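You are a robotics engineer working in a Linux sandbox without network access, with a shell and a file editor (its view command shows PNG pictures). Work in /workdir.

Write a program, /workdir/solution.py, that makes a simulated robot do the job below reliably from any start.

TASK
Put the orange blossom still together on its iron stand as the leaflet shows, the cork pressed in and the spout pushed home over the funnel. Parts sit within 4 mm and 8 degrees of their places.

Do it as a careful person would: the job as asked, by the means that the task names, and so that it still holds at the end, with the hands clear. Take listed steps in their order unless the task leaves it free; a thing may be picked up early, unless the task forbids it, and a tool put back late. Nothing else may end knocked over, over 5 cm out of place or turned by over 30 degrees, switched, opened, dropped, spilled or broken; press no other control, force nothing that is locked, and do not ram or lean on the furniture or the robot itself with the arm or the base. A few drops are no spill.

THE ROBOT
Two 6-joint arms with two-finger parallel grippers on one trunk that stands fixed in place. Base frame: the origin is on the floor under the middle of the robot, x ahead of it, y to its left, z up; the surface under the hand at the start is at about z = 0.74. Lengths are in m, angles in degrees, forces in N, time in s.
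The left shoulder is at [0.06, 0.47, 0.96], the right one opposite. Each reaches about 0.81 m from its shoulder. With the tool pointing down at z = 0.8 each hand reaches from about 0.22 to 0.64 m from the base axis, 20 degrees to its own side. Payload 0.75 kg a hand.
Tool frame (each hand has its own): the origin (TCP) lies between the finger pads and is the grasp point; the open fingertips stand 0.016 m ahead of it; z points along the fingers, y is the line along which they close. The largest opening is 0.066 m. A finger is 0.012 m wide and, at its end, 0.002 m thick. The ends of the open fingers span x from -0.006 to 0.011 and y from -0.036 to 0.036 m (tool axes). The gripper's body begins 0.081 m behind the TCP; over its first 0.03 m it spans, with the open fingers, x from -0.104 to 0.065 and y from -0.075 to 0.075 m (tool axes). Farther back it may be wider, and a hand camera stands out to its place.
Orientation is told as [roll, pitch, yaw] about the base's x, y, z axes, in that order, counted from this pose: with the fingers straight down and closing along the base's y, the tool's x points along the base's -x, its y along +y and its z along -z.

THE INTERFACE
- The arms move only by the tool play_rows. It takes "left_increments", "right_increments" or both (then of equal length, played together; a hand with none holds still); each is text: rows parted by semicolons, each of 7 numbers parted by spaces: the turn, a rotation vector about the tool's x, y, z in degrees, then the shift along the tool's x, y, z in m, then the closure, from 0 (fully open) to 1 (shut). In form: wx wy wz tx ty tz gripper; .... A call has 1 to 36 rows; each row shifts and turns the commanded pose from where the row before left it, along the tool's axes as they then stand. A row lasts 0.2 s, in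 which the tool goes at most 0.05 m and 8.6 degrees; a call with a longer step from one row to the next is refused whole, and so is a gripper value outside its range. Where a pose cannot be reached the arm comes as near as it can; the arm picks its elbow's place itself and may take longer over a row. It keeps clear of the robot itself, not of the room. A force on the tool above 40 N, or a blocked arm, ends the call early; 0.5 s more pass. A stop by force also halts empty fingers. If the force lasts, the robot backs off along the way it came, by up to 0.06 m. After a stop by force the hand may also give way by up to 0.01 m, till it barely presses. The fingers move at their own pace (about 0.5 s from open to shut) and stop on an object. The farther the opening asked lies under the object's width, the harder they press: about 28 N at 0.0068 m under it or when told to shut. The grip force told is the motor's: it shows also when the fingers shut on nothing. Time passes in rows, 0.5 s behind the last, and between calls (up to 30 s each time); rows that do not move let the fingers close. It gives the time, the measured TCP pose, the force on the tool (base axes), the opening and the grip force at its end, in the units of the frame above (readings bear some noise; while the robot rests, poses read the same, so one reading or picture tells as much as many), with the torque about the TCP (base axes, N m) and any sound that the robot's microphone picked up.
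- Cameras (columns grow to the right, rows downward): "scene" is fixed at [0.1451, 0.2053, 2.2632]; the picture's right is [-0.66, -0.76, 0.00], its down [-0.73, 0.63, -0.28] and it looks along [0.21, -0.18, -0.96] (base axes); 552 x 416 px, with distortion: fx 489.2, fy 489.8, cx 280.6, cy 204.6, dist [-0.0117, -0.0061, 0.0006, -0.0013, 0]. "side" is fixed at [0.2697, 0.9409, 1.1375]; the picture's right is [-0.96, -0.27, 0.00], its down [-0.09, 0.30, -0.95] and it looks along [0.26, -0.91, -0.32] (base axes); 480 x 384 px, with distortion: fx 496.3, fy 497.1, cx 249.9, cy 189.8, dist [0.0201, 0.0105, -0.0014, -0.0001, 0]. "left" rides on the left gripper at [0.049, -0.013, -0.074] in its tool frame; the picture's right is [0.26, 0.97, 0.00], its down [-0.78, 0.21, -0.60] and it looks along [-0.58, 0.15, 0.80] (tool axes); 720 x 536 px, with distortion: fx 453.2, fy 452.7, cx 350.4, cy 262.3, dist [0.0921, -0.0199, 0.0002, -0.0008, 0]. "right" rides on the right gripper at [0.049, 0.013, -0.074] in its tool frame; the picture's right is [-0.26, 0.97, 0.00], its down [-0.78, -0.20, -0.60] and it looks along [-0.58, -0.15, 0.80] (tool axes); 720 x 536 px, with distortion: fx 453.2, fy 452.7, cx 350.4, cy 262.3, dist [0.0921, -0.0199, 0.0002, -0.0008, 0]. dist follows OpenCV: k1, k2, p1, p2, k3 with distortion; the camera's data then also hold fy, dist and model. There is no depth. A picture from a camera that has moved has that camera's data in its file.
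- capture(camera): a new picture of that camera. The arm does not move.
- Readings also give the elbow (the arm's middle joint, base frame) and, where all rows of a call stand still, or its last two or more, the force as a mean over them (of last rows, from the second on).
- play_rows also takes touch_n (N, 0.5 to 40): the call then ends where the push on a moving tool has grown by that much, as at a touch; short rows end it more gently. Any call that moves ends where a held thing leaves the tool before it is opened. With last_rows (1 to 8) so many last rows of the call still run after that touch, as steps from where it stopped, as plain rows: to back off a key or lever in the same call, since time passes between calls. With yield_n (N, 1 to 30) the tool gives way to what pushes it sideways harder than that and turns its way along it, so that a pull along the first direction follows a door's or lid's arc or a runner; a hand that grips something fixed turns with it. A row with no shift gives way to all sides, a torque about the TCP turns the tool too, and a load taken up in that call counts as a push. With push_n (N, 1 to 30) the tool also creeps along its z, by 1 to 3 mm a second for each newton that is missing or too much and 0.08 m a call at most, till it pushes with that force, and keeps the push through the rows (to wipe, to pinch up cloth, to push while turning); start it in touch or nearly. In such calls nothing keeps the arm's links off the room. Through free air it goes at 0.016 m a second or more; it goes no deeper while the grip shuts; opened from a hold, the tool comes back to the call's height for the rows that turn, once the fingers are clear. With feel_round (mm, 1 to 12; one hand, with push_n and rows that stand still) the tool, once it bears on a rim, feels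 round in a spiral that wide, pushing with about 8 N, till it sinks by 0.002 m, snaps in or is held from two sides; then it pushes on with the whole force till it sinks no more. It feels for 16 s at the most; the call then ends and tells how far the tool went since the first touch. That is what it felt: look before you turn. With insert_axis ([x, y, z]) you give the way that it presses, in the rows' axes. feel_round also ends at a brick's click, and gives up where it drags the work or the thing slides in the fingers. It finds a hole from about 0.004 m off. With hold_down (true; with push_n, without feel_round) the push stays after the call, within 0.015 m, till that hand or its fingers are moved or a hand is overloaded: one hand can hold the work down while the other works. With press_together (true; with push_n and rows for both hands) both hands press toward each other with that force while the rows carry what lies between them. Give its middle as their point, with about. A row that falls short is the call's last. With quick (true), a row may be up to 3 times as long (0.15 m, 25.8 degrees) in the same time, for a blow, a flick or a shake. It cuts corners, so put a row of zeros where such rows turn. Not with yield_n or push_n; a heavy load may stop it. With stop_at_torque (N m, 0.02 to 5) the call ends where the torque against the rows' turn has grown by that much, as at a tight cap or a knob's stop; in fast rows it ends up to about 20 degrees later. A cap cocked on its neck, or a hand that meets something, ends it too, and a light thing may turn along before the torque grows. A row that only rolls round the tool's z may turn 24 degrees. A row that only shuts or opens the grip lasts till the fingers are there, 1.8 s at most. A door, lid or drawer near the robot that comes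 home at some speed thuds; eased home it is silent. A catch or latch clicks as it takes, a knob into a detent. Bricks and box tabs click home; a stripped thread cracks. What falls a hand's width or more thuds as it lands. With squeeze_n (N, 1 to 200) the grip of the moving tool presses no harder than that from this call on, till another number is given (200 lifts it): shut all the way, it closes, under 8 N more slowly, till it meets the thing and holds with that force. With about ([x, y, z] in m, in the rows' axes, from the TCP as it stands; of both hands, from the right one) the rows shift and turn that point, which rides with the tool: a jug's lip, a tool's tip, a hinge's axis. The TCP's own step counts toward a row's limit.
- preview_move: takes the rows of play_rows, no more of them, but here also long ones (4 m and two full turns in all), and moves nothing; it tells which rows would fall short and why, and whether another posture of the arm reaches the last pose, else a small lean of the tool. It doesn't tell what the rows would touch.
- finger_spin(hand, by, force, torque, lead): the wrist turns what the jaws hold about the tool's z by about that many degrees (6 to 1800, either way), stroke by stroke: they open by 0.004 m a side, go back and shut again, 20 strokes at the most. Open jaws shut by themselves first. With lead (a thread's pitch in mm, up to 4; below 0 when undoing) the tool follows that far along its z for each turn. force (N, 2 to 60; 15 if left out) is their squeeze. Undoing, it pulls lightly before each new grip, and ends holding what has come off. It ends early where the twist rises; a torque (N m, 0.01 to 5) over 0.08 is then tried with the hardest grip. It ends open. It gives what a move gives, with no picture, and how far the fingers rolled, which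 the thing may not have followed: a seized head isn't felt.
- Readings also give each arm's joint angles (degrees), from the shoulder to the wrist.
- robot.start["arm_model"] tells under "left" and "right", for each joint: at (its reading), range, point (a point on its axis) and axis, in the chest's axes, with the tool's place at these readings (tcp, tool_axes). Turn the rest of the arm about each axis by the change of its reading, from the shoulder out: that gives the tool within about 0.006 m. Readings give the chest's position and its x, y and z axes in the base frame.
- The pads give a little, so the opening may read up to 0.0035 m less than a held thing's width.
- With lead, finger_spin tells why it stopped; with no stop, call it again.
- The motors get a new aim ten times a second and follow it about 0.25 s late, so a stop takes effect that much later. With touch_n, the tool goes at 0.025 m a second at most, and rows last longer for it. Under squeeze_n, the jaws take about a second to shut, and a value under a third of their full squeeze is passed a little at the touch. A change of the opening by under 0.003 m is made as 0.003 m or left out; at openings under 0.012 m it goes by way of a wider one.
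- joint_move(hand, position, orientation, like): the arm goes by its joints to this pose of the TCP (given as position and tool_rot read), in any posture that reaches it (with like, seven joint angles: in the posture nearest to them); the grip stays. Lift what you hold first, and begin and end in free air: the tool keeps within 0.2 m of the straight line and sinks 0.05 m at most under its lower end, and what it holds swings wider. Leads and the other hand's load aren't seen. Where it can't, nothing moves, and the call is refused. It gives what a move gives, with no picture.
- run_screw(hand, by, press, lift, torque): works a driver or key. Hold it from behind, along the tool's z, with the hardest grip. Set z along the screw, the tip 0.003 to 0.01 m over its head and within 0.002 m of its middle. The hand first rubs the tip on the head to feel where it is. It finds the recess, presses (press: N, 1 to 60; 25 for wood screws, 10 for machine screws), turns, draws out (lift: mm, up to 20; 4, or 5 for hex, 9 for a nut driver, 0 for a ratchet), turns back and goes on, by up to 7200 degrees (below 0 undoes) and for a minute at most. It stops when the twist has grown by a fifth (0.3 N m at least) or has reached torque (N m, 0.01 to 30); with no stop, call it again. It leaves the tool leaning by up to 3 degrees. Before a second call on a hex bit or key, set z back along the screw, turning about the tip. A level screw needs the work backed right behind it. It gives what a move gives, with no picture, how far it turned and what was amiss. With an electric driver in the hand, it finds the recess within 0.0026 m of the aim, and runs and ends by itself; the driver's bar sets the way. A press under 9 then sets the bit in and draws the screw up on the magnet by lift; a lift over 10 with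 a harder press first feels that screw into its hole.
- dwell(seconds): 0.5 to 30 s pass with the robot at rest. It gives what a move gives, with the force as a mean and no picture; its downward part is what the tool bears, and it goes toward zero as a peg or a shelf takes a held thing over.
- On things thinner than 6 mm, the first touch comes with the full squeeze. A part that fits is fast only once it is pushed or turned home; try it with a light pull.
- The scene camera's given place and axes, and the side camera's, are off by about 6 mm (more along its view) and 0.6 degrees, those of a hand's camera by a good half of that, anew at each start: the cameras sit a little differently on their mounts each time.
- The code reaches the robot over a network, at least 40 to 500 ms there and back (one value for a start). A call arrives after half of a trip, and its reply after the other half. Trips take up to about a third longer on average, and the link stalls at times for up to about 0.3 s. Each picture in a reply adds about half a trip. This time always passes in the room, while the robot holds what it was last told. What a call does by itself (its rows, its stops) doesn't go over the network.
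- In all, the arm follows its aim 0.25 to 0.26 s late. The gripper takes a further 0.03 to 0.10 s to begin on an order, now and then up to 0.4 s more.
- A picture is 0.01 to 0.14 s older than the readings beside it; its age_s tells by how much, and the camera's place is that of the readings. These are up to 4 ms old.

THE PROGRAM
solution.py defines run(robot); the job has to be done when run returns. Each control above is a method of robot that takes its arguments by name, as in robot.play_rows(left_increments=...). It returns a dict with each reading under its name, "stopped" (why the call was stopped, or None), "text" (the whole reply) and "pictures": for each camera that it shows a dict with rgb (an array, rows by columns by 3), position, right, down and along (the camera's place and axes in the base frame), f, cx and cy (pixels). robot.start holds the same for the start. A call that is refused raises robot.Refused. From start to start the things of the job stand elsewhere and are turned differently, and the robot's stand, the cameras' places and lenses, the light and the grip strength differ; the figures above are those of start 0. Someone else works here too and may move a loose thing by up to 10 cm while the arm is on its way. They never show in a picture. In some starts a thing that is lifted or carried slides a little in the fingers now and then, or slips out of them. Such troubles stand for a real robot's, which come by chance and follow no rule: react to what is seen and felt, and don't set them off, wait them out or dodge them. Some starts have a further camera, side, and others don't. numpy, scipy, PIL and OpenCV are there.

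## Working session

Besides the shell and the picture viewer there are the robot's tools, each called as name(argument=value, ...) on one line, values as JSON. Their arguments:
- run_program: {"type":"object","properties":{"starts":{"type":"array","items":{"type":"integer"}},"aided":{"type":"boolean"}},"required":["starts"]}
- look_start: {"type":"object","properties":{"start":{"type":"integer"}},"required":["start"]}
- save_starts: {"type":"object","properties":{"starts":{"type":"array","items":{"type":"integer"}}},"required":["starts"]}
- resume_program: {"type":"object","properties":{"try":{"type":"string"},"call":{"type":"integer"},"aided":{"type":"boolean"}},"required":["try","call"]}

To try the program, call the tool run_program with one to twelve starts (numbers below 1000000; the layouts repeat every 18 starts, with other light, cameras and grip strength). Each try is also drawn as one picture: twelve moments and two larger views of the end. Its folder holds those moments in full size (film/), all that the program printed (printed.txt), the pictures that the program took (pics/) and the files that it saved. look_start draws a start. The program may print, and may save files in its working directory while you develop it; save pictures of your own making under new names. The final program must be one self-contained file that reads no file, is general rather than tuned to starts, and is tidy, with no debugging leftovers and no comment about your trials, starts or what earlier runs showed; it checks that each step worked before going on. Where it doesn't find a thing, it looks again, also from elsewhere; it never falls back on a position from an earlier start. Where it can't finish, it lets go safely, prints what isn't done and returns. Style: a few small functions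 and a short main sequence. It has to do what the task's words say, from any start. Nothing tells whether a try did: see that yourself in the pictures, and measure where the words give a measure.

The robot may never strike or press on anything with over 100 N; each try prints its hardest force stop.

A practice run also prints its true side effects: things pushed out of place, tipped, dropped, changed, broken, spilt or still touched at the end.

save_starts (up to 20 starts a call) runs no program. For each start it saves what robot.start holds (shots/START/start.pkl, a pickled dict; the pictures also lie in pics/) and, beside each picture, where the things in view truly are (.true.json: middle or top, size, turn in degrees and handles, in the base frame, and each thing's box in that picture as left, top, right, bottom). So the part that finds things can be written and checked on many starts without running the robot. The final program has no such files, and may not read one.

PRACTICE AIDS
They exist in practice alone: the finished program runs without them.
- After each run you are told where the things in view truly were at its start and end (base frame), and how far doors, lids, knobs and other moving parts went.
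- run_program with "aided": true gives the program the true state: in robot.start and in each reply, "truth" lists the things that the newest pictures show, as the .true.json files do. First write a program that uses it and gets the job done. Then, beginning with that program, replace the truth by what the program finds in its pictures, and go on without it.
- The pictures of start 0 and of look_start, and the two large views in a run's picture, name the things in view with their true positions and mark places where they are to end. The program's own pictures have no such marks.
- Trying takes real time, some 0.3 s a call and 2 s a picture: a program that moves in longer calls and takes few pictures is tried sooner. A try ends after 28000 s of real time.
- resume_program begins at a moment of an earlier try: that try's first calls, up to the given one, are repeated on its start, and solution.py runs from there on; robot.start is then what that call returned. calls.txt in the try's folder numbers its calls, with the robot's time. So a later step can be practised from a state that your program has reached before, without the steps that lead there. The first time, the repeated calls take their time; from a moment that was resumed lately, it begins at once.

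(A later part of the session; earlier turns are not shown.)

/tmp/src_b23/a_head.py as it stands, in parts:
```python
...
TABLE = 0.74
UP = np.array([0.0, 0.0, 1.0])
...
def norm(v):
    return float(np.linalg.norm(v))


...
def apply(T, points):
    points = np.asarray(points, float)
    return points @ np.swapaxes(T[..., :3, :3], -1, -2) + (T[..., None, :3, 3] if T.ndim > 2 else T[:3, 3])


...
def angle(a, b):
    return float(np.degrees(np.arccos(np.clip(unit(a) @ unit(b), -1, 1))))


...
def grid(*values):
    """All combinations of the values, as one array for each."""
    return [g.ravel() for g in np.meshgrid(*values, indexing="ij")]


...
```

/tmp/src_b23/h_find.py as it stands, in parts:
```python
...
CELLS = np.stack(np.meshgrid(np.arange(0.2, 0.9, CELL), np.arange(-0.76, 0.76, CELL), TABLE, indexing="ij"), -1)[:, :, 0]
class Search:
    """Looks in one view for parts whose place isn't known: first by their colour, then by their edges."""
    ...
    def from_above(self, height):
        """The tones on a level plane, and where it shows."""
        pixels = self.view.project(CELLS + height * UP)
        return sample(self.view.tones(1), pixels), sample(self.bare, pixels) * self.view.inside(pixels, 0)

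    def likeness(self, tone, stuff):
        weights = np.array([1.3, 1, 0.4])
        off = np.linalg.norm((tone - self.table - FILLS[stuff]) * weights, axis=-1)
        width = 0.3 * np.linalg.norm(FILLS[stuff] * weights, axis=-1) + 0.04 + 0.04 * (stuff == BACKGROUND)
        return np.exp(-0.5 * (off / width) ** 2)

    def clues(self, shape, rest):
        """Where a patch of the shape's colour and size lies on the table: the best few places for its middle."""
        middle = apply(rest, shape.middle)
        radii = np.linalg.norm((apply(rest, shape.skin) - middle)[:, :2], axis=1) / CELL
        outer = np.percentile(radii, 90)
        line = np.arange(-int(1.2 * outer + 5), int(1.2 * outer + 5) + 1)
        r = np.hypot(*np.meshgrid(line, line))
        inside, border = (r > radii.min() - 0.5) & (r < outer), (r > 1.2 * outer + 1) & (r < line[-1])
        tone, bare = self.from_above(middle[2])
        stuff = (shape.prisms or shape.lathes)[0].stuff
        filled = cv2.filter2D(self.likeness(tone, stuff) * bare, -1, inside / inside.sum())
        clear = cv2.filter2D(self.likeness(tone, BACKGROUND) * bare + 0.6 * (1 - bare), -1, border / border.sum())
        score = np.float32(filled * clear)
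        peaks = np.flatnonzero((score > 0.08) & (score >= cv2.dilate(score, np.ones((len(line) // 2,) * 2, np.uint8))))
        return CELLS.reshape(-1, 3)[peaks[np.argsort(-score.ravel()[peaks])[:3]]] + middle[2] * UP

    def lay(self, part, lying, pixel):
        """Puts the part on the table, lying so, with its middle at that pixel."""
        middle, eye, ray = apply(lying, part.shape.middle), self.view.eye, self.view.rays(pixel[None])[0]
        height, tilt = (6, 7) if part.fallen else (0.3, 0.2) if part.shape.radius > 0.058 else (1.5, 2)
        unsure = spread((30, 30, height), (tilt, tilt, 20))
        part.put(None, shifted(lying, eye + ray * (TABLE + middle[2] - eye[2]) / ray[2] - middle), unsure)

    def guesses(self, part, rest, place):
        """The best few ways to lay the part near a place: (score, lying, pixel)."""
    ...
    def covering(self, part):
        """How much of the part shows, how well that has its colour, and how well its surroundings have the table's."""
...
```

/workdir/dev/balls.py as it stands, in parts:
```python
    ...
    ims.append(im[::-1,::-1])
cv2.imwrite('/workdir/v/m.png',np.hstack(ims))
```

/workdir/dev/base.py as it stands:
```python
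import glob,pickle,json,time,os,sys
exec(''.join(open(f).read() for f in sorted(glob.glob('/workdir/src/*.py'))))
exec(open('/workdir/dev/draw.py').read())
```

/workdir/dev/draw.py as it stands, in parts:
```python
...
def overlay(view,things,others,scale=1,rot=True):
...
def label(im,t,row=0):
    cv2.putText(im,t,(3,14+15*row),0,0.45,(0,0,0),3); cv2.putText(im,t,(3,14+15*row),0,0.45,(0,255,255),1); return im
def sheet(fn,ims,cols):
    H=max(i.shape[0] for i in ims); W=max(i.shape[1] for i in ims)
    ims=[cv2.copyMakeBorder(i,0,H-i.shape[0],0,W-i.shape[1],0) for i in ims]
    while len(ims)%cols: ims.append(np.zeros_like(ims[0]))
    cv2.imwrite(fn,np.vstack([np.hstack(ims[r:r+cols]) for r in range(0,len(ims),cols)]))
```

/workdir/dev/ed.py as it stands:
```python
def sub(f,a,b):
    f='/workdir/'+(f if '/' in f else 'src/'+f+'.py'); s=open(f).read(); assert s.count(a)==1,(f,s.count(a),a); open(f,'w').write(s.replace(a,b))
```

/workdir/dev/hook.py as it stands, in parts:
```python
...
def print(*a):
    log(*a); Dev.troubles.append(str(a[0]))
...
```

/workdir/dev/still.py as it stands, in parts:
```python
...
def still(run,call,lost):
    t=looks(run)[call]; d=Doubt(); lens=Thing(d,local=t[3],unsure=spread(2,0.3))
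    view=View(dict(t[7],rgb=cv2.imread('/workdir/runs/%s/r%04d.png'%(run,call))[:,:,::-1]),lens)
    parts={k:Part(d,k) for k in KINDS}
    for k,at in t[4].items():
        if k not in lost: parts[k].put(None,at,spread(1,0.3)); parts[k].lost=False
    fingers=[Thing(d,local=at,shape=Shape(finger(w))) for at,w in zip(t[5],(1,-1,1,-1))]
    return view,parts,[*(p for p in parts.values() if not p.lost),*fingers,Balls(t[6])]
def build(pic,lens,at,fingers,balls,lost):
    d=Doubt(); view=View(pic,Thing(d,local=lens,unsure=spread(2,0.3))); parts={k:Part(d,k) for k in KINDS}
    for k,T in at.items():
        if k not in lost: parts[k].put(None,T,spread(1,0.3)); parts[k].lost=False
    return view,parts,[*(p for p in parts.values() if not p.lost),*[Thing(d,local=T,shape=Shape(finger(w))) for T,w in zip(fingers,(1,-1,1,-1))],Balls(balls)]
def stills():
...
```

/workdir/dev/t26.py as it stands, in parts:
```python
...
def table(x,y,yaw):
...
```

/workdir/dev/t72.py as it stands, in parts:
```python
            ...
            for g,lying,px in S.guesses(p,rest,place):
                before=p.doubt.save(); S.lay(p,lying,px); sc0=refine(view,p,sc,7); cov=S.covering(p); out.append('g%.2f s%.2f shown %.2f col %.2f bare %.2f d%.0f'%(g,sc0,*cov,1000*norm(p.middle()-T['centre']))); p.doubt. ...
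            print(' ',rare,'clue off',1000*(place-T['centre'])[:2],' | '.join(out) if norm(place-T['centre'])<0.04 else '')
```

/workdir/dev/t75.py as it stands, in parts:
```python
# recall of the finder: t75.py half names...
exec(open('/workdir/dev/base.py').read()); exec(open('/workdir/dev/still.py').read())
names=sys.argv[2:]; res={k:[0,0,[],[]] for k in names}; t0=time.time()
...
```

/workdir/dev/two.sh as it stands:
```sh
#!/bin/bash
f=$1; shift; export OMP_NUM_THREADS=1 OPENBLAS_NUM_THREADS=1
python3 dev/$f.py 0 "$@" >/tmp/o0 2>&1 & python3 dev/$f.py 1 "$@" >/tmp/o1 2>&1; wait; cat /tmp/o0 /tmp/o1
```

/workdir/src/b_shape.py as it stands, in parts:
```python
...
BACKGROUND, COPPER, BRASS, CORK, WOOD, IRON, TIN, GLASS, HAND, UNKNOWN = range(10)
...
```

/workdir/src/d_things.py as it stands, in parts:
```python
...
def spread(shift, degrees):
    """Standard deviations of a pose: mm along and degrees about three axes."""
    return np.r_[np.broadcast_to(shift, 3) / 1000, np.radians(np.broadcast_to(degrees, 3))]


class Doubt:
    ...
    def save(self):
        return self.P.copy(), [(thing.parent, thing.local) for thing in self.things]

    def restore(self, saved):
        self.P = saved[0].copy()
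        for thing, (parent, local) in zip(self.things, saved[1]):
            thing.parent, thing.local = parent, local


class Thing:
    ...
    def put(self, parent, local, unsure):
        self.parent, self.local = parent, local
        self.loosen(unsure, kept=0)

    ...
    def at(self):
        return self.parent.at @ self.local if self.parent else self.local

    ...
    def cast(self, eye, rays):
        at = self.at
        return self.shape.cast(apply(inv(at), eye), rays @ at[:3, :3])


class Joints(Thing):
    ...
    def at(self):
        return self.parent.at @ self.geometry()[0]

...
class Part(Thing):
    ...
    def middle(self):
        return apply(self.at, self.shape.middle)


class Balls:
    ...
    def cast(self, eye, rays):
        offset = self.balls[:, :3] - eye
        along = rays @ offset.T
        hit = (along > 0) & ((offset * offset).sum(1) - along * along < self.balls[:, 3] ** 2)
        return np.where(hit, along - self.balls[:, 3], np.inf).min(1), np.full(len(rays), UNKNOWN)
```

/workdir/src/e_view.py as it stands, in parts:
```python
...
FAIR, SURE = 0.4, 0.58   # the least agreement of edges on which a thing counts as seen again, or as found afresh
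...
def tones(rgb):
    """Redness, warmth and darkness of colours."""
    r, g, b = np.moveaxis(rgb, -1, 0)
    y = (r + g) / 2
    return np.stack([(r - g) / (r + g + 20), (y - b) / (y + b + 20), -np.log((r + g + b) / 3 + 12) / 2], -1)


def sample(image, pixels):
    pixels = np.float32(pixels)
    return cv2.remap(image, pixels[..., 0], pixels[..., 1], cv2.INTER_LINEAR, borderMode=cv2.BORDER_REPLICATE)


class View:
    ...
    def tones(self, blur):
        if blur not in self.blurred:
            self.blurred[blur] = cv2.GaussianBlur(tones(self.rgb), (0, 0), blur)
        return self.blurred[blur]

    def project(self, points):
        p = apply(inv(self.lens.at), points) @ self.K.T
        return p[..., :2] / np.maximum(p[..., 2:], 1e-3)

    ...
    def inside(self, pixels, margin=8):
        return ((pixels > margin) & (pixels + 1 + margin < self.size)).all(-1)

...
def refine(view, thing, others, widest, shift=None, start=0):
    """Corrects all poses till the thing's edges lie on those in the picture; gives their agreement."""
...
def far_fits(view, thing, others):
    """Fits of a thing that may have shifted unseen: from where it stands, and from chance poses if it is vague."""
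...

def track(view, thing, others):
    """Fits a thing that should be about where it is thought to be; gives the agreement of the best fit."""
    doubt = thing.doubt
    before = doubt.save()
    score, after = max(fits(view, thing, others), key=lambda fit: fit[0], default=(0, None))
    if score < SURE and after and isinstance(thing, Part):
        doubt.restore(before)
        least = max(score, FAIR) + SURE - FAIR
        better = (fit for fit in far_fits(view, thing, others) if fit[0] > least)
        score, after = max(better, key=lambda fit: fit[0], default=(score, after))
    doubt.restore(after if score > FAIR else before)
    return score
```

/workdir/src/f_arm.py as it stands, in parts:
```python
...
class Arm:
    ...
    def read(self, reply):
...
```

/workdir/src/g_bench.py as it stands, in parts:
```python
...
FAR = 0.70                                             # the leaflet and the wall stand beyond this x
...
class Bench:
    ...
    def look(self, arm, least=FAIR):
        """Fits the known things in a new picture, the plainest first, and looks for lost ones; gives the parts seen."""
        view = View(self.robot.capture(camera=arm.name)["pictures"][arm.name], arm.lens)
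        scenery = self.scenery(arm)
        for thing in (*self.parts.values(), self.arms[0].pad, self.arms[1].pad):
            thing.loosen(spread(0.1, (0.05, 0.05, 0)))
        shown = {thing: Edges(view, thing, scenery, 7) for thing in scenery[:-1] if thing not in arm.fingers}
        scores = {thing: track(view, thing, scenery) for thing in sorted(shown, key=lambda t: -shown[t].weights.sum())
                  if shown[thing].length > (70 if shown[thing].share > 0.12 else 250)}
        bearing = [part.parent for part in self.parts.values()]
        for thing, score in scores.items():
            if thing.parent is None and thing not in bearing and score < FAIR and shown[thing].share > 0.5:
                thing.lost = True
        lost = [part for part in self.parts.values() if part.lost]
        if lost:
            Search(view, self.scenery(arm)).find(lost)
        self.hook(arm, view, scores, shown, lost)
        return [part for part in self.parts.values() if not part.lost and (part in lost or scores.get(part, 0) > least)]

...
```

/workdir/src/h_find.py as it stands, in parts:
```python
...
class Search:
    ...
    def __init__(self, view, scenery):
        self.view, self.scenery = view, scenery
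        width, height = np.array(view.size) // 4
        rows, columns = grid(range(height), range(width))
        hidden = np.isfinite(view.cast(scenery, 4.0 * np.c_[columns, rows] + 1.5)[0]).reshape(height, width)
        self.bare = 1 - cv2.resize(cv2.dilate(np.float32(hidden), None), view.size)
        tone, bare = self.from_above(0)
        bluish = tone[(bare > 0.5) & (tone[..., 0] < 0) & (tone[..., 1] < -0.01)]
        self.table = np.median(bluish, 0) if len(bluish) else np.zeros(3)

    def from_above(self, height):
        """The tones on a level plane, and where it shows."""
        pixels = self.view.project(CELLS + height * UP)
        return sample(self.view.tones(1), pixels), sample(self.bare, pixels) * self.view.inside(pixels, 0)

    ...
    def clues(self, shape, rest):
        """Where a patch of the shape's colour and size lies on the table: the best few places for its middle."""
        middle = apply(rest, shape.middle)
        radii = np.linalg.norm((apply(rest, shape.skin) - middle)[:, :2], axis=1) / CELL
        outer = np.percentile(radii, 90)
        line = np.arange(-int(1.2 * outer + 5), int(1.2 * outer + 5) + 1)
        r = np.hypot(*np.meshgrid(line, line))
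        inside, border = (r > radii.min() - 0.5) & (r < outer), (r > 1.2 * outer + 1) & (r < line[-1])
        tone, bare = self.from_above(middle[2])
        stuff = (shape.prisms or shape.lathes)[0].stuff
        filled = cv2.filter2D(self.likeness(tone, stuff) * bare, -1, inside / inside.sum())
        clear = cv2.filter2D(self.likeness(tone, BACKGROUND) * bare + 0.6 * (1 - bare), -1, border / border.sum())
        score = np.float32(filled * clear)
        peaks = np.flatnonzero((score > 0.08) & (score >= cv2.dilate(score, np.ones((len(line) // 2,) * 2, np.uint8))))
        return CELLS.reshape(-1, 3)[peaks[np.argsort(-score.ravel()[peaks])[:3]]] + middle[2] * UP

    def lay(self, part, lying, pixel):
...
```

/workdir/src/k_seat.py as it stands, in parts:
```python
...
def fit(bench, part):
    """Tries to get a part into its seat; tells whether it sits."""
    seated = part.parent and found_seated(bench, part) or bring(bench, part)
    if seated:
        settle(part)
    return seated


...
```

```bash
cd /workdir && cat > dev/t76.py <<'E'
exec(open('/workdir/dev/base.py').read()); exec(open('/workdir/dev/still.py').read())
np.set_printoptions(precision=2,suppress=True,linewidth=200,sign=' ')
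k=sys.argv[1]; ims=[]
for j,(tag,s) in enumerate(stills()):
    view,parts,sc=build(*s,[k]); p=parts[k]; p.put(None,s[2][k],spread(2,(1,1,8))); px=view.project(p.middle())
    if not view.inside(px,5): continue
    S=Search(view,sc)
    if S.covering(p)[0]<0.9: continue
    score=refine(view,p,sc,4.5); cov=S.covering(p)
    pix=px+np.c_[*grid(range(-60,61,2),range(-60,61,2))]; far,_=view.cast([p],pix); t=sample(view.tones(1),pix[None])[0][np.isfinite(far)]-S.table
    rest=min(p.kind.rests,key=lambda r:norm(r[2,:3]-p.at[2,:3])); cl=S.clues(p.shape,rest); hit=[i for i,c in enumerate(cl) if norm((c-p.middle())[:2])<0.03]
    print('%-6s'%tag,'t%3.0f'%angle(p.at[:3,2],UP),'s %.2f'%score,'col %.2f bare %.2f'%cov[1:],'clue',hit,'red',np.percentile(t[:,0],[15,50,85]),'warm',np.percentile(t[:,1],[15,50,85]),'dark',np.percentile(t[:,2],[15,50,85]))
    im=overlay(view,[p],sc,rot=False); x,y=np.int32(px); ims.append(label(cv2.copyMakeBorder(im,60,60,60,60,0)[y:y+120,x:x+120][::-1,::-1].copy(),tag))
sheet('/workdir/v/m.png',ims,10)
E
python3 dev/t76.py funnel
```

```text
0.2    t  0 s 0.83 col 0.77 bare 0.90 clue [0] red [ 0.06  0.06  0.07] warm [ 0.11  0.13  0.17] dark [-0.05  0.08  0.26]
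1.3    t  1 s 0.83 col 0.55 bare 0.76 clue [0] red [ 0.06  0.07  0.08] warm [ 0.1   0.14  0.24] dark [-0.13  0.07  0.29]
2.3    t  2 s 0.83 col 0.64 bare 0.80 clue [0] red [ 0.05  0.06  0.07] warm [ 0.1   0.14  0.2 ] dark [ 0.    0.17  0.34]
3.4    t  1 s 0.77 col 0.64 bare 0.81 clue [0] red [ 0.05  0.05  0.06] warm [ 0.09  0.12  0.18] dark [-0.09  0.15  0.33]
4.4    t  1 s 0.81 col 0.62 bare 0.77 clue [0] red [ 0.05  0.06  0.08] warm [ 0.1   0.13  0.23] dark [-0.01  0.15  0.38]
7.3    t  1 s 0.76 col 0.55 bare 0.77 clue [0] red [ 0.05  0.06  0.08] warm [ 0.09  0.13  0.26] dark [-0.03  0.18  0.4 ]
8.2    t  0 s 0.78 col 0.72 bare 0.92 clue [0] red [ 0.06  0.06  0.07] warm [ 0.1   0.13  0.18] dark [-0.09  0.08  0.25]
8.5    t  0 s 0.81 col 0.72 bare 0.87 clue [0] red [ 0.05  0.06  0.07] warm [ 0.1   0.12  0.18] dark [-0.05  0.1   0.3 ]
9.3    t  1 s 0.75 col 0.52 bare 0.77 clue [0] red [ 0.02  0.06  0.08] warm [ 0.07  0.12  0.22] dark [-0.11  0.16  0.36]
9.4    t  1 s 0.73 col 0.65 bare 0.87 clue [0] red [ 0.04  0.06  0.07] warm [ 0.08  0.13  0.17] dark [-0.09  0.14  0.27]
10.4   t  1 s 0.74 col 0.47 bare 0.77 clue [1] red [ 0.04  0.06  0.08] warm [ 0.11  0.16  0.26] dark [ 0.03  0.25  0.44]
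10.5   t  0 s 0.83 col 0.66 bare 0.86 clue [0] red [ 0.06  0.06  0.08] warm [ 0.1   0.14  0.21] dark [-0.05  0.12  0.32]
11.1   t  1 s 0.76 col 0.49 bare 0.89 clue [0] red [ 0.05  0.06  0.09] warm [ 0.09  0.13  0.27] dark [-0.08  0.12  0.36]
11.2   t  1 s 0.81 col 0.59 bare 0.88 clue [0] red [ 0.05  0.06  0.08] warm [ 0.1   0.14  0.26] dark [-0.03  0.12  0.33]
13.5   t  0 s 0.86 col 0.70 bare 0.83 clue [0] red [ 0.05  0.06  0.07] warm [ 0.1   0.13  0.2 ] dark [-0.08  0.07  0.25]
14.5   t  1 s 0.85 col 0.82 bare 0.81 clue [] red [ 0.05  0.06  0.06] warm [ 0.09  0.12  0.15] dark [-0.05  0.11  0.23]
15.4   t  1 s 0.83 col 0.65 bare 0.78 clue [0] red [ 0.06  0.06  0.08] warm [ 0.11  0.14  0.22] dark [-0.03  0.14  0.36]
16.3   t  1 s 0.83 col 0.65 bare 0.79 clue [0] red [ 0.05  0.06  0.07] warm [ 0.1   0.13  0.21] dark [ 0.01  0.16  0.34]
17.1   t  0 s 0.69 col 0.47 bare 0.84 clue [] red [-0.01  0.05  0.07] warm [ 0.01  0.1   0.17] dark [-0.02  0.21  0.32]
17.4   t  1 s 0.71 col 0.54 bare 0.80 clue [0] red [ 0.02  0.06  0.07] warm [ 0.05  0.11  0.19] dark [-0.1   0.19  0.33]
17.5   t  0 s 0.73 col 0.65 bare 0.66 clue [0] red [ 0.02  0.06  0.07] warm [ 0.08  0.13  0.16] dark [-0.06  0.18  0.28]
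41.9   t 61 s 0.77 col 0.51 bare 0.65 clue [] red [ 0.05  0.06  0.09] warm [ 0.08  0.13  0.21] dark [-0.18  0.18  0.35]
41.58  t 62 s 0.75 col 0.45 bare 0.50 clue [] red [ 0.02  0.06  0.08] warm [ 0.08  0.14  0.19] dark [ 0.18  0.33  0.4 ]
```

View /workdir/v/m.png

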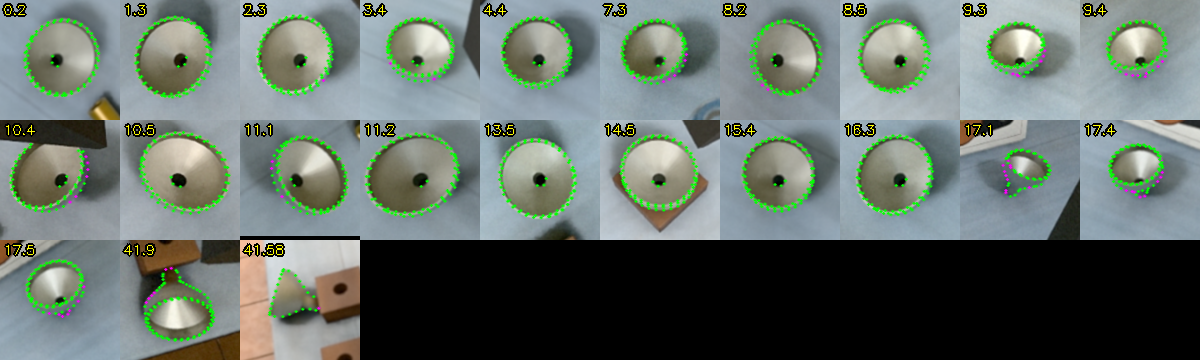

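```bash
cd /workdir && cat > dev/t77.py <<'E'
exec(open('/workdir/dev/base.py').read()); exec(open('/workdir/dev/still.py').read())
np.set_printoptions(precision=2,suppress=True,linewidth=200,sign=' ')
want=dict(a.split(':') [::-1] for a in sys.argv[1:]); ims=[]
import inspect as I
src=open('/workdir/src/h_find.py').read(); src=src[src.index('    def clues'):src.index('    def lay')].replace('        return CELLS','        self.dbg=(filled,clear,score,peaks)\n        return CELLS')
exec('class X:\n'+src); Search.clues=X.clues
for j,(tag,s) in enumerate(stills()):
  for a in sys.argv[1:]:
    k,t=a.split(':')
    if t!=tag: continue
    view,parts,sc=build(*s,[k]); p=parts[k]; p.put(None,s[2][k],0); S=Search(view,sc)
    rest=min(p.kind.rests,key=lambda r:norm(r[2,:3]-p.at[2,:3])); S.clues(p.shape,rest); f,c,score,peaks=S.dbg
    near=np.linalg.norm((CELLS-p.middle())[...,:2],axis=-1)<0.016; i=np.argmax((score*near).ravel())
    print(a,'filled %.2f clear %.2f score %.2f'%(f.ravel()[i],c.ravel()[i],score.ravel()[i]),'|',*['%s %.2f'%(CELLS.reshape(-1,3)[q,:2],score.ravel()[q]) for q in peaks[np.argsort(-score.ravel()[peaks])[:7]]])
    tone,bare=S.from_above(p.middle()[2]-TABLE); ims+=[np.uint8(255*np.clip(x,0,1))[::-1,::-1] for x in(bare,S.likeness(tone,(p.shape.prisms or p.shape.lathes)[0].stuff),2*score)]
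cv2.imwrite('/workdir/v/m.png',np.vstack([np.hstack(ims[i:i+3]) for i in range(0,len(ims),3)]))
E
python3 dev/t77.py funnel:41.9 funnel:41.58 funnel:14.5 funnel:17.1 spout:41.9 spout:41.16 spout:41.53
```

```text
funnel:14.5 filled 0.08 clear 0.80 score 0.07 | [ 0.78  0.08] 0.38 [ 0.8  -0.25] 0.37 [ 0.79 -0.08] 0.36 [ 0.74 -0.3 ] 0.35 [ 0.39 -0.17] 0.28 [ 0.4  -0.09] 0.26 [ 0.69 -0.04] 0.26
funnel:17.1 filled 0.51 clear 0.66 score 0.34 | [ 0.66 -0.17] 0.52 [ 0.9  -0.37] 0.38 [ 0.68  0.24] 0.37 [ 0.88  0.18] 0.35 [ 0.69 -0.24] 0.33 [ 0.83 -0.5 ] 0.32 [ 0.84 -0.33] 0.32
funnel:41.9 filled 0.42 clear 0.60 score 0.25 | [ 0.61  0.07] 0.42 [ 0.85 -0.48] 0.33 [ 0.69  0.04] 0.31 [ 0.85 -0.29] 0.31 [ 0.69 -0.21] 0.30 [ 0.82 -0.52] 0.28 [ 0.47  0.29] 0.27
spout:41.9 filled 0.17 clear 0.73 score 0.12 | [ 0.23 -0.19] 0.27 [ 0.25 -0.13] 0.24 [ 0.72 -0.05] 0.16 [ 0.31  0.1 ] 0.12 [ 0.75  0.12] 0.12 [ 0.86 -0.52] 0.11
spout:41.16 filled 0.17 clear 0.79 score 0.14 | [ 0.76 -0.04] 0.34 [ 0.8   0.13] 0.23 [ 0.28  0.09] 0.16 [ 0.24  0.22] 0.12 [ 0.9   0.73] 0.08
spout:41.53 filled 0.16 clear 0.78 score 0.13 | [ 0.24  0.19] 0.25 [ 0.22  0.13] 0.24 [ 0.72 -0.08] 0.17 [ 0.73  0.12] 0.10
funnel:41.58 filled 0.44 clear 0.47 score 0.21 | [ 0.31 -0.26] 0.36 [ 0.7   0.05] 0.34 [ 0.71  0.19] 0.33 [ 0.35  0.  ] 0.30 [ 0.61  0.05] 0.30 [ 0.62 -0.03] 0.25 [ 0.46  0.28] 0.24
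```

View /workdir/v/m.png

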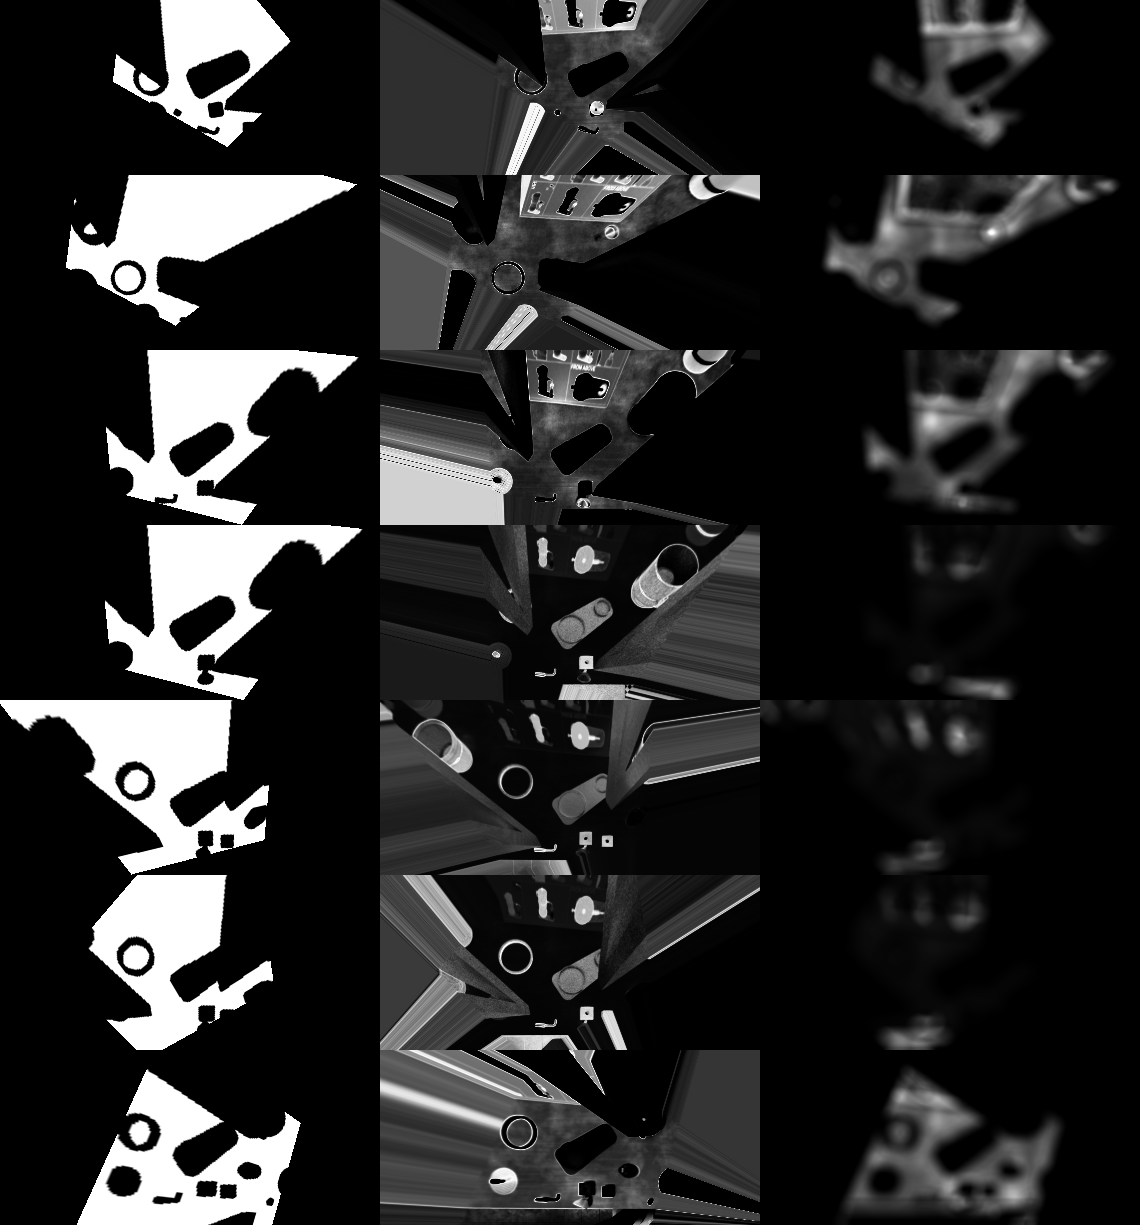

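```bash
cd /workdir && cat > /tmp/e2.py <<'E'
import sys; sys.path.insert(0,'/workdir/dev')
from ed import sub
sub('h_find','''        hidden = np.isfinite(view.cast(scenery, 4.0 * np.c_[columns, rows] + 1.5)[0]).reshape(height, width)
        self.bare = 1 - cv2.resize(cv2.dilate(np.float32(hidden), None), view.size)
        tone, bare = self.from_above(0)
        bluish = tone[(bare > 0.5) & (tone[..., 0] < 0) & (tone[..., 1] < -0.01)]
        self.table = np.median(bluish, 0) if len(bluish) else np.zeros(3)
''','''        stuff = view.cast(scenery, 4.0 * np.c_[columns, rows] + 1.5)[1].reshape(height, width)
        self.bare = 1 - cv2.resize(cv2.dilate(np.float32(~np.isin(stuff, (BACKGROUND, WOOD))), None), view.size)
        self.front = 0
        tone, bare = self.from_above(0)
        bluish = (bare > 0.5) & (tone[..., 0] < 0) & (tone[..., 1] < -0.01)
        self.table = np.median(tone[bluish], 0) if bluish.any() else np.zeros(3)
        self.front = CELLS[bluish.sum(1) > 0.3 * bare.sum(1) + 3, 0, 0].min(initial=0.34)
''')
sub('h_find','''        """The tones on a level plane, and where it shows."""''','''        """The tones on a level plane, and where it shows over the table."""''')
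sub('h_find','''sample(self.bare, pixels) * self.view.inside(pixels, 0)''','''sample(self.bare, pixels) * self.view.inside(pixels, 0) * (CELLS[..., 0] >= self.front)''')
sub('h_find','''        stuff = (shape.prisms or shape.lathes)[0].stuff
        filled = cv2.filter2D(self.likeness(tone, stuff) * bare, -1, inside / inside.sum())
        clear = cv2.filter2D(self.likeness(tone, BACKGROUND) * bare + 0.6 * (1 - bare), -1, border / border.sum())
        score = np.float32(filled * clear)
        peaks = np.flatnonzero((score > 0.08) & (score >= cv2.dilate(score, np.ones((len(line) // 2,) * 2, np.uint8))))
        return CELLS.reshape(-1, 3)[peaks[np.argsort(-score.ravel()[peaks])[:3]]] + middle[2] * UP
''','''        alike, blank = (self.likeness(tone, stuff) for stuff in ((shape.prisms or shape.lathes)[0].stuff, BACKGROUND))
        patch = cv2.filter2D(np.maximum(alike - blank, 0) * bare, -1, inside / inside.sum())
        clear = cv2.filter2D(blank * bare + 0.6 * (1 - bare), -1, border / border.sum())
        score = np.float32(patch * clear * np.where(CELLS[..., 0] < FAR + shape.radius, 1, 0.4))
        peaks = np.flatnonzero((score > 0.06) & (score >= cv2.dilate(score, np.ones((len(line) // 2,) * 2, np.uint8))))
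        return CELLS.reshape(-1, 3)[peaks[np.argsort(-score.ravel()[peaks])[:4]]] + middle[2] * UP
''')
sub('e_view','''def track(view, thing, others):''','''def track(view, thing, others, least=FAIR):''')
sub('e_view','''        least = max(score, FAIR) + SURE - FAIR
        better = (fit for fit in far_fits(view, thing, others) if fit[0] > least)
''','''        better = (fit for fit in far_fits(view, thing, others) if fit[0] > max(score, FAIR) + SURE - FAIR)
''')
sub('e_view','after if score > FAIR else before','after if score > least else before')
sub('g_bench','''        scores = {thing: track(view, thing, scenery) for thing in sorted(shown, key=lambda t: -shown[t].weights.sum())
                  if shown[thing].length > (70 if shown[thing].share > 0.12 else 250)}
''','''        scores = {thing: track(view, thing, scenery, FAIR if isinstance(thing, Part) else SURE)
                  for thing in sorted(shown, key=lambda t: -shown[t].weights.sum())
                  if shown[thing].length > (70 if shown[thing].share > 0.12 else 250)}
''')
E
python3 /tmp/e2.py; sed -i "s/self.dbg=(filled,/self.dbg=(patch,/" dev/t77.py; python3 dev/t77.py funnel:41.9 funnel:41.58 funnel:14.5 funnel:17.1 spout:41.9 spout:41.16 spout:41.53; dev/two.sh t75 funnel cork spout bottle
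```

```text
funnel:14.5 filled 0.55 clear 0.89 score 0.49 | [ 0.46 -0.11] 0.49 [ 0.8  -0.24] 0.08 [ 0.79  0.08] 0.07 [ 0.79 -0.12] 0.07
funnel:17.1 filled 0.29 clear 0.66 score 0.20 | [ 0.67 -0.17] 0.39 [ 0.73 -0.04] 0.12 [ 0.73  0.14] 0.12 [ 0.73 -0.2 ] 0.12 [ 0.89  0.18] 0.11 [ 0.83 -0.51] 0.11 [ 0.73  0.05] 0.09
funnel:41.9 filled 0.26 clear 0.65 score 0.17 | [ 0.7   0.04] 0.20 [ 0.28 -0.05] 0.17 [ 0.7  -0.13] 0.12 [ 0.73 -0.15] 0.11 [ 0.85 -0.48] 0.11 [ 0.86 -0.57] 0.06
spout:41.9 filled 0.15 clear 0.73 score 0.11 | [ 0.35 -0.06] 0.35 [ 0.72 -0.05] 0.16 [ 0.31  0.1 ] 0.11 [ 0.74  0.11] 0.10
spout:41.16 filled 0.17 clear 0.80 score 0.13 | [ 0.74 -0.04] 0.28 [ 0.34 -0.06] 0.27 [ 0.34 -0.16] 0.22 [ 0.74  0.12] 0.15 [ 0.31  0.09] 0.13 [ 0.8   0.13] 0.09
spout:41.53 filled 0.16 clear 0.81 score 0.13 | [ 0.34 -0.06] 0.34 [ 0.72 -0.08] 0.16 [ 0.31  0.09] 0.13 [ 0.74  0.11] 0.08
funnel:41.58 filled 0.27 clear 0.55 score 0.15 | [ 0.29 -0.05] 0.15 [ 0.72  0.11] 0.10 [ 0.71  0.19] 0.09 [ 0.7   0.05] 0.07
funnel 8/10 missed 10.4 41.9 FALSE 5.3 10.4
cork 13/13 missed FALSE
spout 11/12 missed 41.60 FALSE
bottle 10/10 missed FALSE
135s
funnel 12/13 missed 41.58 FALSE
cork 10/10 missed FALSE
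spout 7/8 missed 41.16 FALSE
bottle 9/9 missed FALSE
130s
```

```bash
cd /workdir && cat > /tmp/e3.py <<'E'
import sys; sys.path.insert(0,'/workdir/dev')
from ed import sub
sub('h_find','''        stuff = view.cast(scenery, 4.0 * np.c_[columns, rows] + 1.5)[1].reshape(height, width)
        self.bare = 1 - cv2.resize(cv2.dilate(np.float32(~np.isin(stuff, (BACKGROUND, WOOD))), None), view.size)
''','''        hidden = np.isfinite(view.cast(scenery, 4.0 * np.c_[columns, rows] + 1.5)[0]).reshape(height, width)
        self.bare = 1 - cv2.resize(cv2.dilate(np.float32(hidden), None), view.size)
''')
E
python3 /tmp/e3.py; cat > dev/t72.py <<'E'
exec(open('/workdir/dev/base.py').read()); exec(open('/workdir/dev/still.py').read())
np.set_printoptions(precision=1,suppress=True,linewidth=200); ims=[]
for tag,s in stills():
  for a in sys.argv[1:]:
    name,t=a.split(':')
    if t!=tag: continue
    view,parts,sc=build(*s,[name]); S=Search(view,sc); p=parts[name]; mid=apply(s[2][name],p.shape.middle); print(a)
    for rare,rest in enumerate(p.kind.rests):
        for place in S.clues(p.shape,rest):
            out=[]
            for g,lying,px in S.guesses(p,rest,place):
                before=p.doubt.save(); S.lay(p,lying,px); sc0=refine(view,p,sc,7); cov=S.covering(p); out.append('g%.2f s%.2f sh %.2f col %.2f bare %.2f d%.0f a%.0f'%(g,sc0,*cov,1000*norm(p.middle()-mid),angle(p.at[:3,2],s[2][name][:3,2])))
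                if sc0>0.5: im=overlay(view,[p],sc,rot=False); x,y=np.int32(np.clip(view.project(p.middle()),0,(719,535))); ims.append(label(cv2.copyMakeBorder(im,60,60,60,60,0)[y:y+120,x:x+120][::-1,::-1].copy(),tag+' %.2f'%sc0))
                p.doubt.restore(before)
            if norm(place-mid)<0.05: print(' ',rare,'clue off',1000*(place-mid)[:2],' | '.join(out))
sheet('/workdir/v/m.png',ims,10)
E
python3 dev/t72.py funnel:41.9 funnel:41.58 funnel:5.3 funnel:10.4 funnel:41.16 funnel:41.60 spout:41.16 spout:41.60
```

```text
funnel:5.3
funnel:10.4
  0 clue off [-1.9  7.3] g0.71 s0.74 sh 0.94 col 0.47 bare 0.77 d0 a1
  1 clue off [ 2.1 15.3] g0.78 s0.81 sh 0.95 col 0.50 bare 0.74 d26 a61 | g0.72 s0.81 sh 0.94 col 0.50 bare 0.74 d26 a61 | g0.72 s0.82 sh 0.95 col 0.50 bare 0.74 d26 a61
funnel:41.9
  0 clue off [-10.9   7.9] g0.54 s0.48 sh 1.00 col 0.45 bare 0.77 d16 a61 | g0.50 s0.48 sh 1.00 col 0.46 bare 0.73 d16 a62
  1 clue off [-6.9  7.9] g0.71 s0.77 sh 1.00 col 0.52 bare 0.66 d6 a12 | g0.65 s0.77 sh 1.00 col 0.52 bare 0.65 d6 a12 | g0.60 s0.52 sh 1.00 col 0.48 bare 0.64 d11 a99
funnel:41.16
  0 clue off [-2.9  7.9] g0.50 s0.39 sh 0.73 col 0.36 bare 0.81 d10 a62 | g0.35 s0.41 sh 0.48 col 0.48 bare 0.51 d18 a62
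  1 clue off [1.1 7.9] g0.62 s0.76 sh 0.66 col 0.47 bare 0.51 d2 a13 | g0.56 s0.74 sh 0.66 col 0.47 bare 0.51 d2 a13 | g0.50 s0.32 sh 0.59 col 0.16 bare 0.52 d12 a121
spout:41.16
  0 clue off [ 3.9 -0.7] g0.77 s0.89 sh 1.00 col 0.69 bare 0.92 d1 a1 | g0.63 s0.89 sh 0.99 col 0.69 bare 0.92 d2 a1 | g0.43 s0.63 sh 0.88 col 0.62 bare 0.86 d5 a8
  1 clue off [ 3.9 -0.7] g0.46 s0.51 sh 0.82 col 0.49 bare 0.68 d10 a2 | g0.46 s0.40 sh 0.98 col 0.38 bare 0.77 d3 a26 | g0.39 s0.60 sh 1.00 col 0.53 bare 0.83 d18 a179
funnel:41.58
  0 clue off [-6.9  3.9] g0.42 s0.35 sh 1.00 col 0.30 bare 0.57 d24 a61 | g0.37 s0.35 sh 1.00 col 0.30 bare 0.57 d24 a61
  1 clue off [-6.9  7.9] g0.64 s0.75 sh 0.99 col 0.44 bare 0.49 d0 a13 | g0.57 s0.75 sh 0.99 col 0.44 bare 0.48 d1 a13 | g0.47 s0.38 sh 1.00 col 0.41 bare 0.50 d14 a121
funnel:41.60
  0 clue off [-2.9  7.9] g0.49 s0.45 sh 0.64 col 0.38 bare 0.77 d12 a63 | g0.35 s0.45 sh 0.45 col 0.48 bare 0.50 d19 a62
  1 clue off [1.1 7.9] g0.64 s0.73 sh 0.62 col 0.47 bare 0.49 d1 a13 | g0.57 s0.73 sh 0.62 col 0.47 bare 0.49 d1 a13 | g0.51 s0.73 sh 0.62 col 0.47 bare 0.49 d1 a13
spout:41.60
  0 clue off [ 3.9 -0.7] g0.78 s0.88 sh 1.00 col 0.69 bare 0.91 d1 a1 | g0.62 s0.87 sh 1.00 col 0.70 bare 0.92 d1 a1 | g0.44 s0.62 sh 0.89 col 0.61 bare 0.86 d4 a9
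  1 clue off [ 3.9 -0.7] g0.47 s0.35 sh 0.94 col 0.40 bare 0.68 d5 a21 | g0.46 s0.51 sh 0.84 col 0.49 bare 0.68 d9 a2 | g0.41 s0.44 sh 0.81 col 0.51 bare 0.71 d14 a5
```

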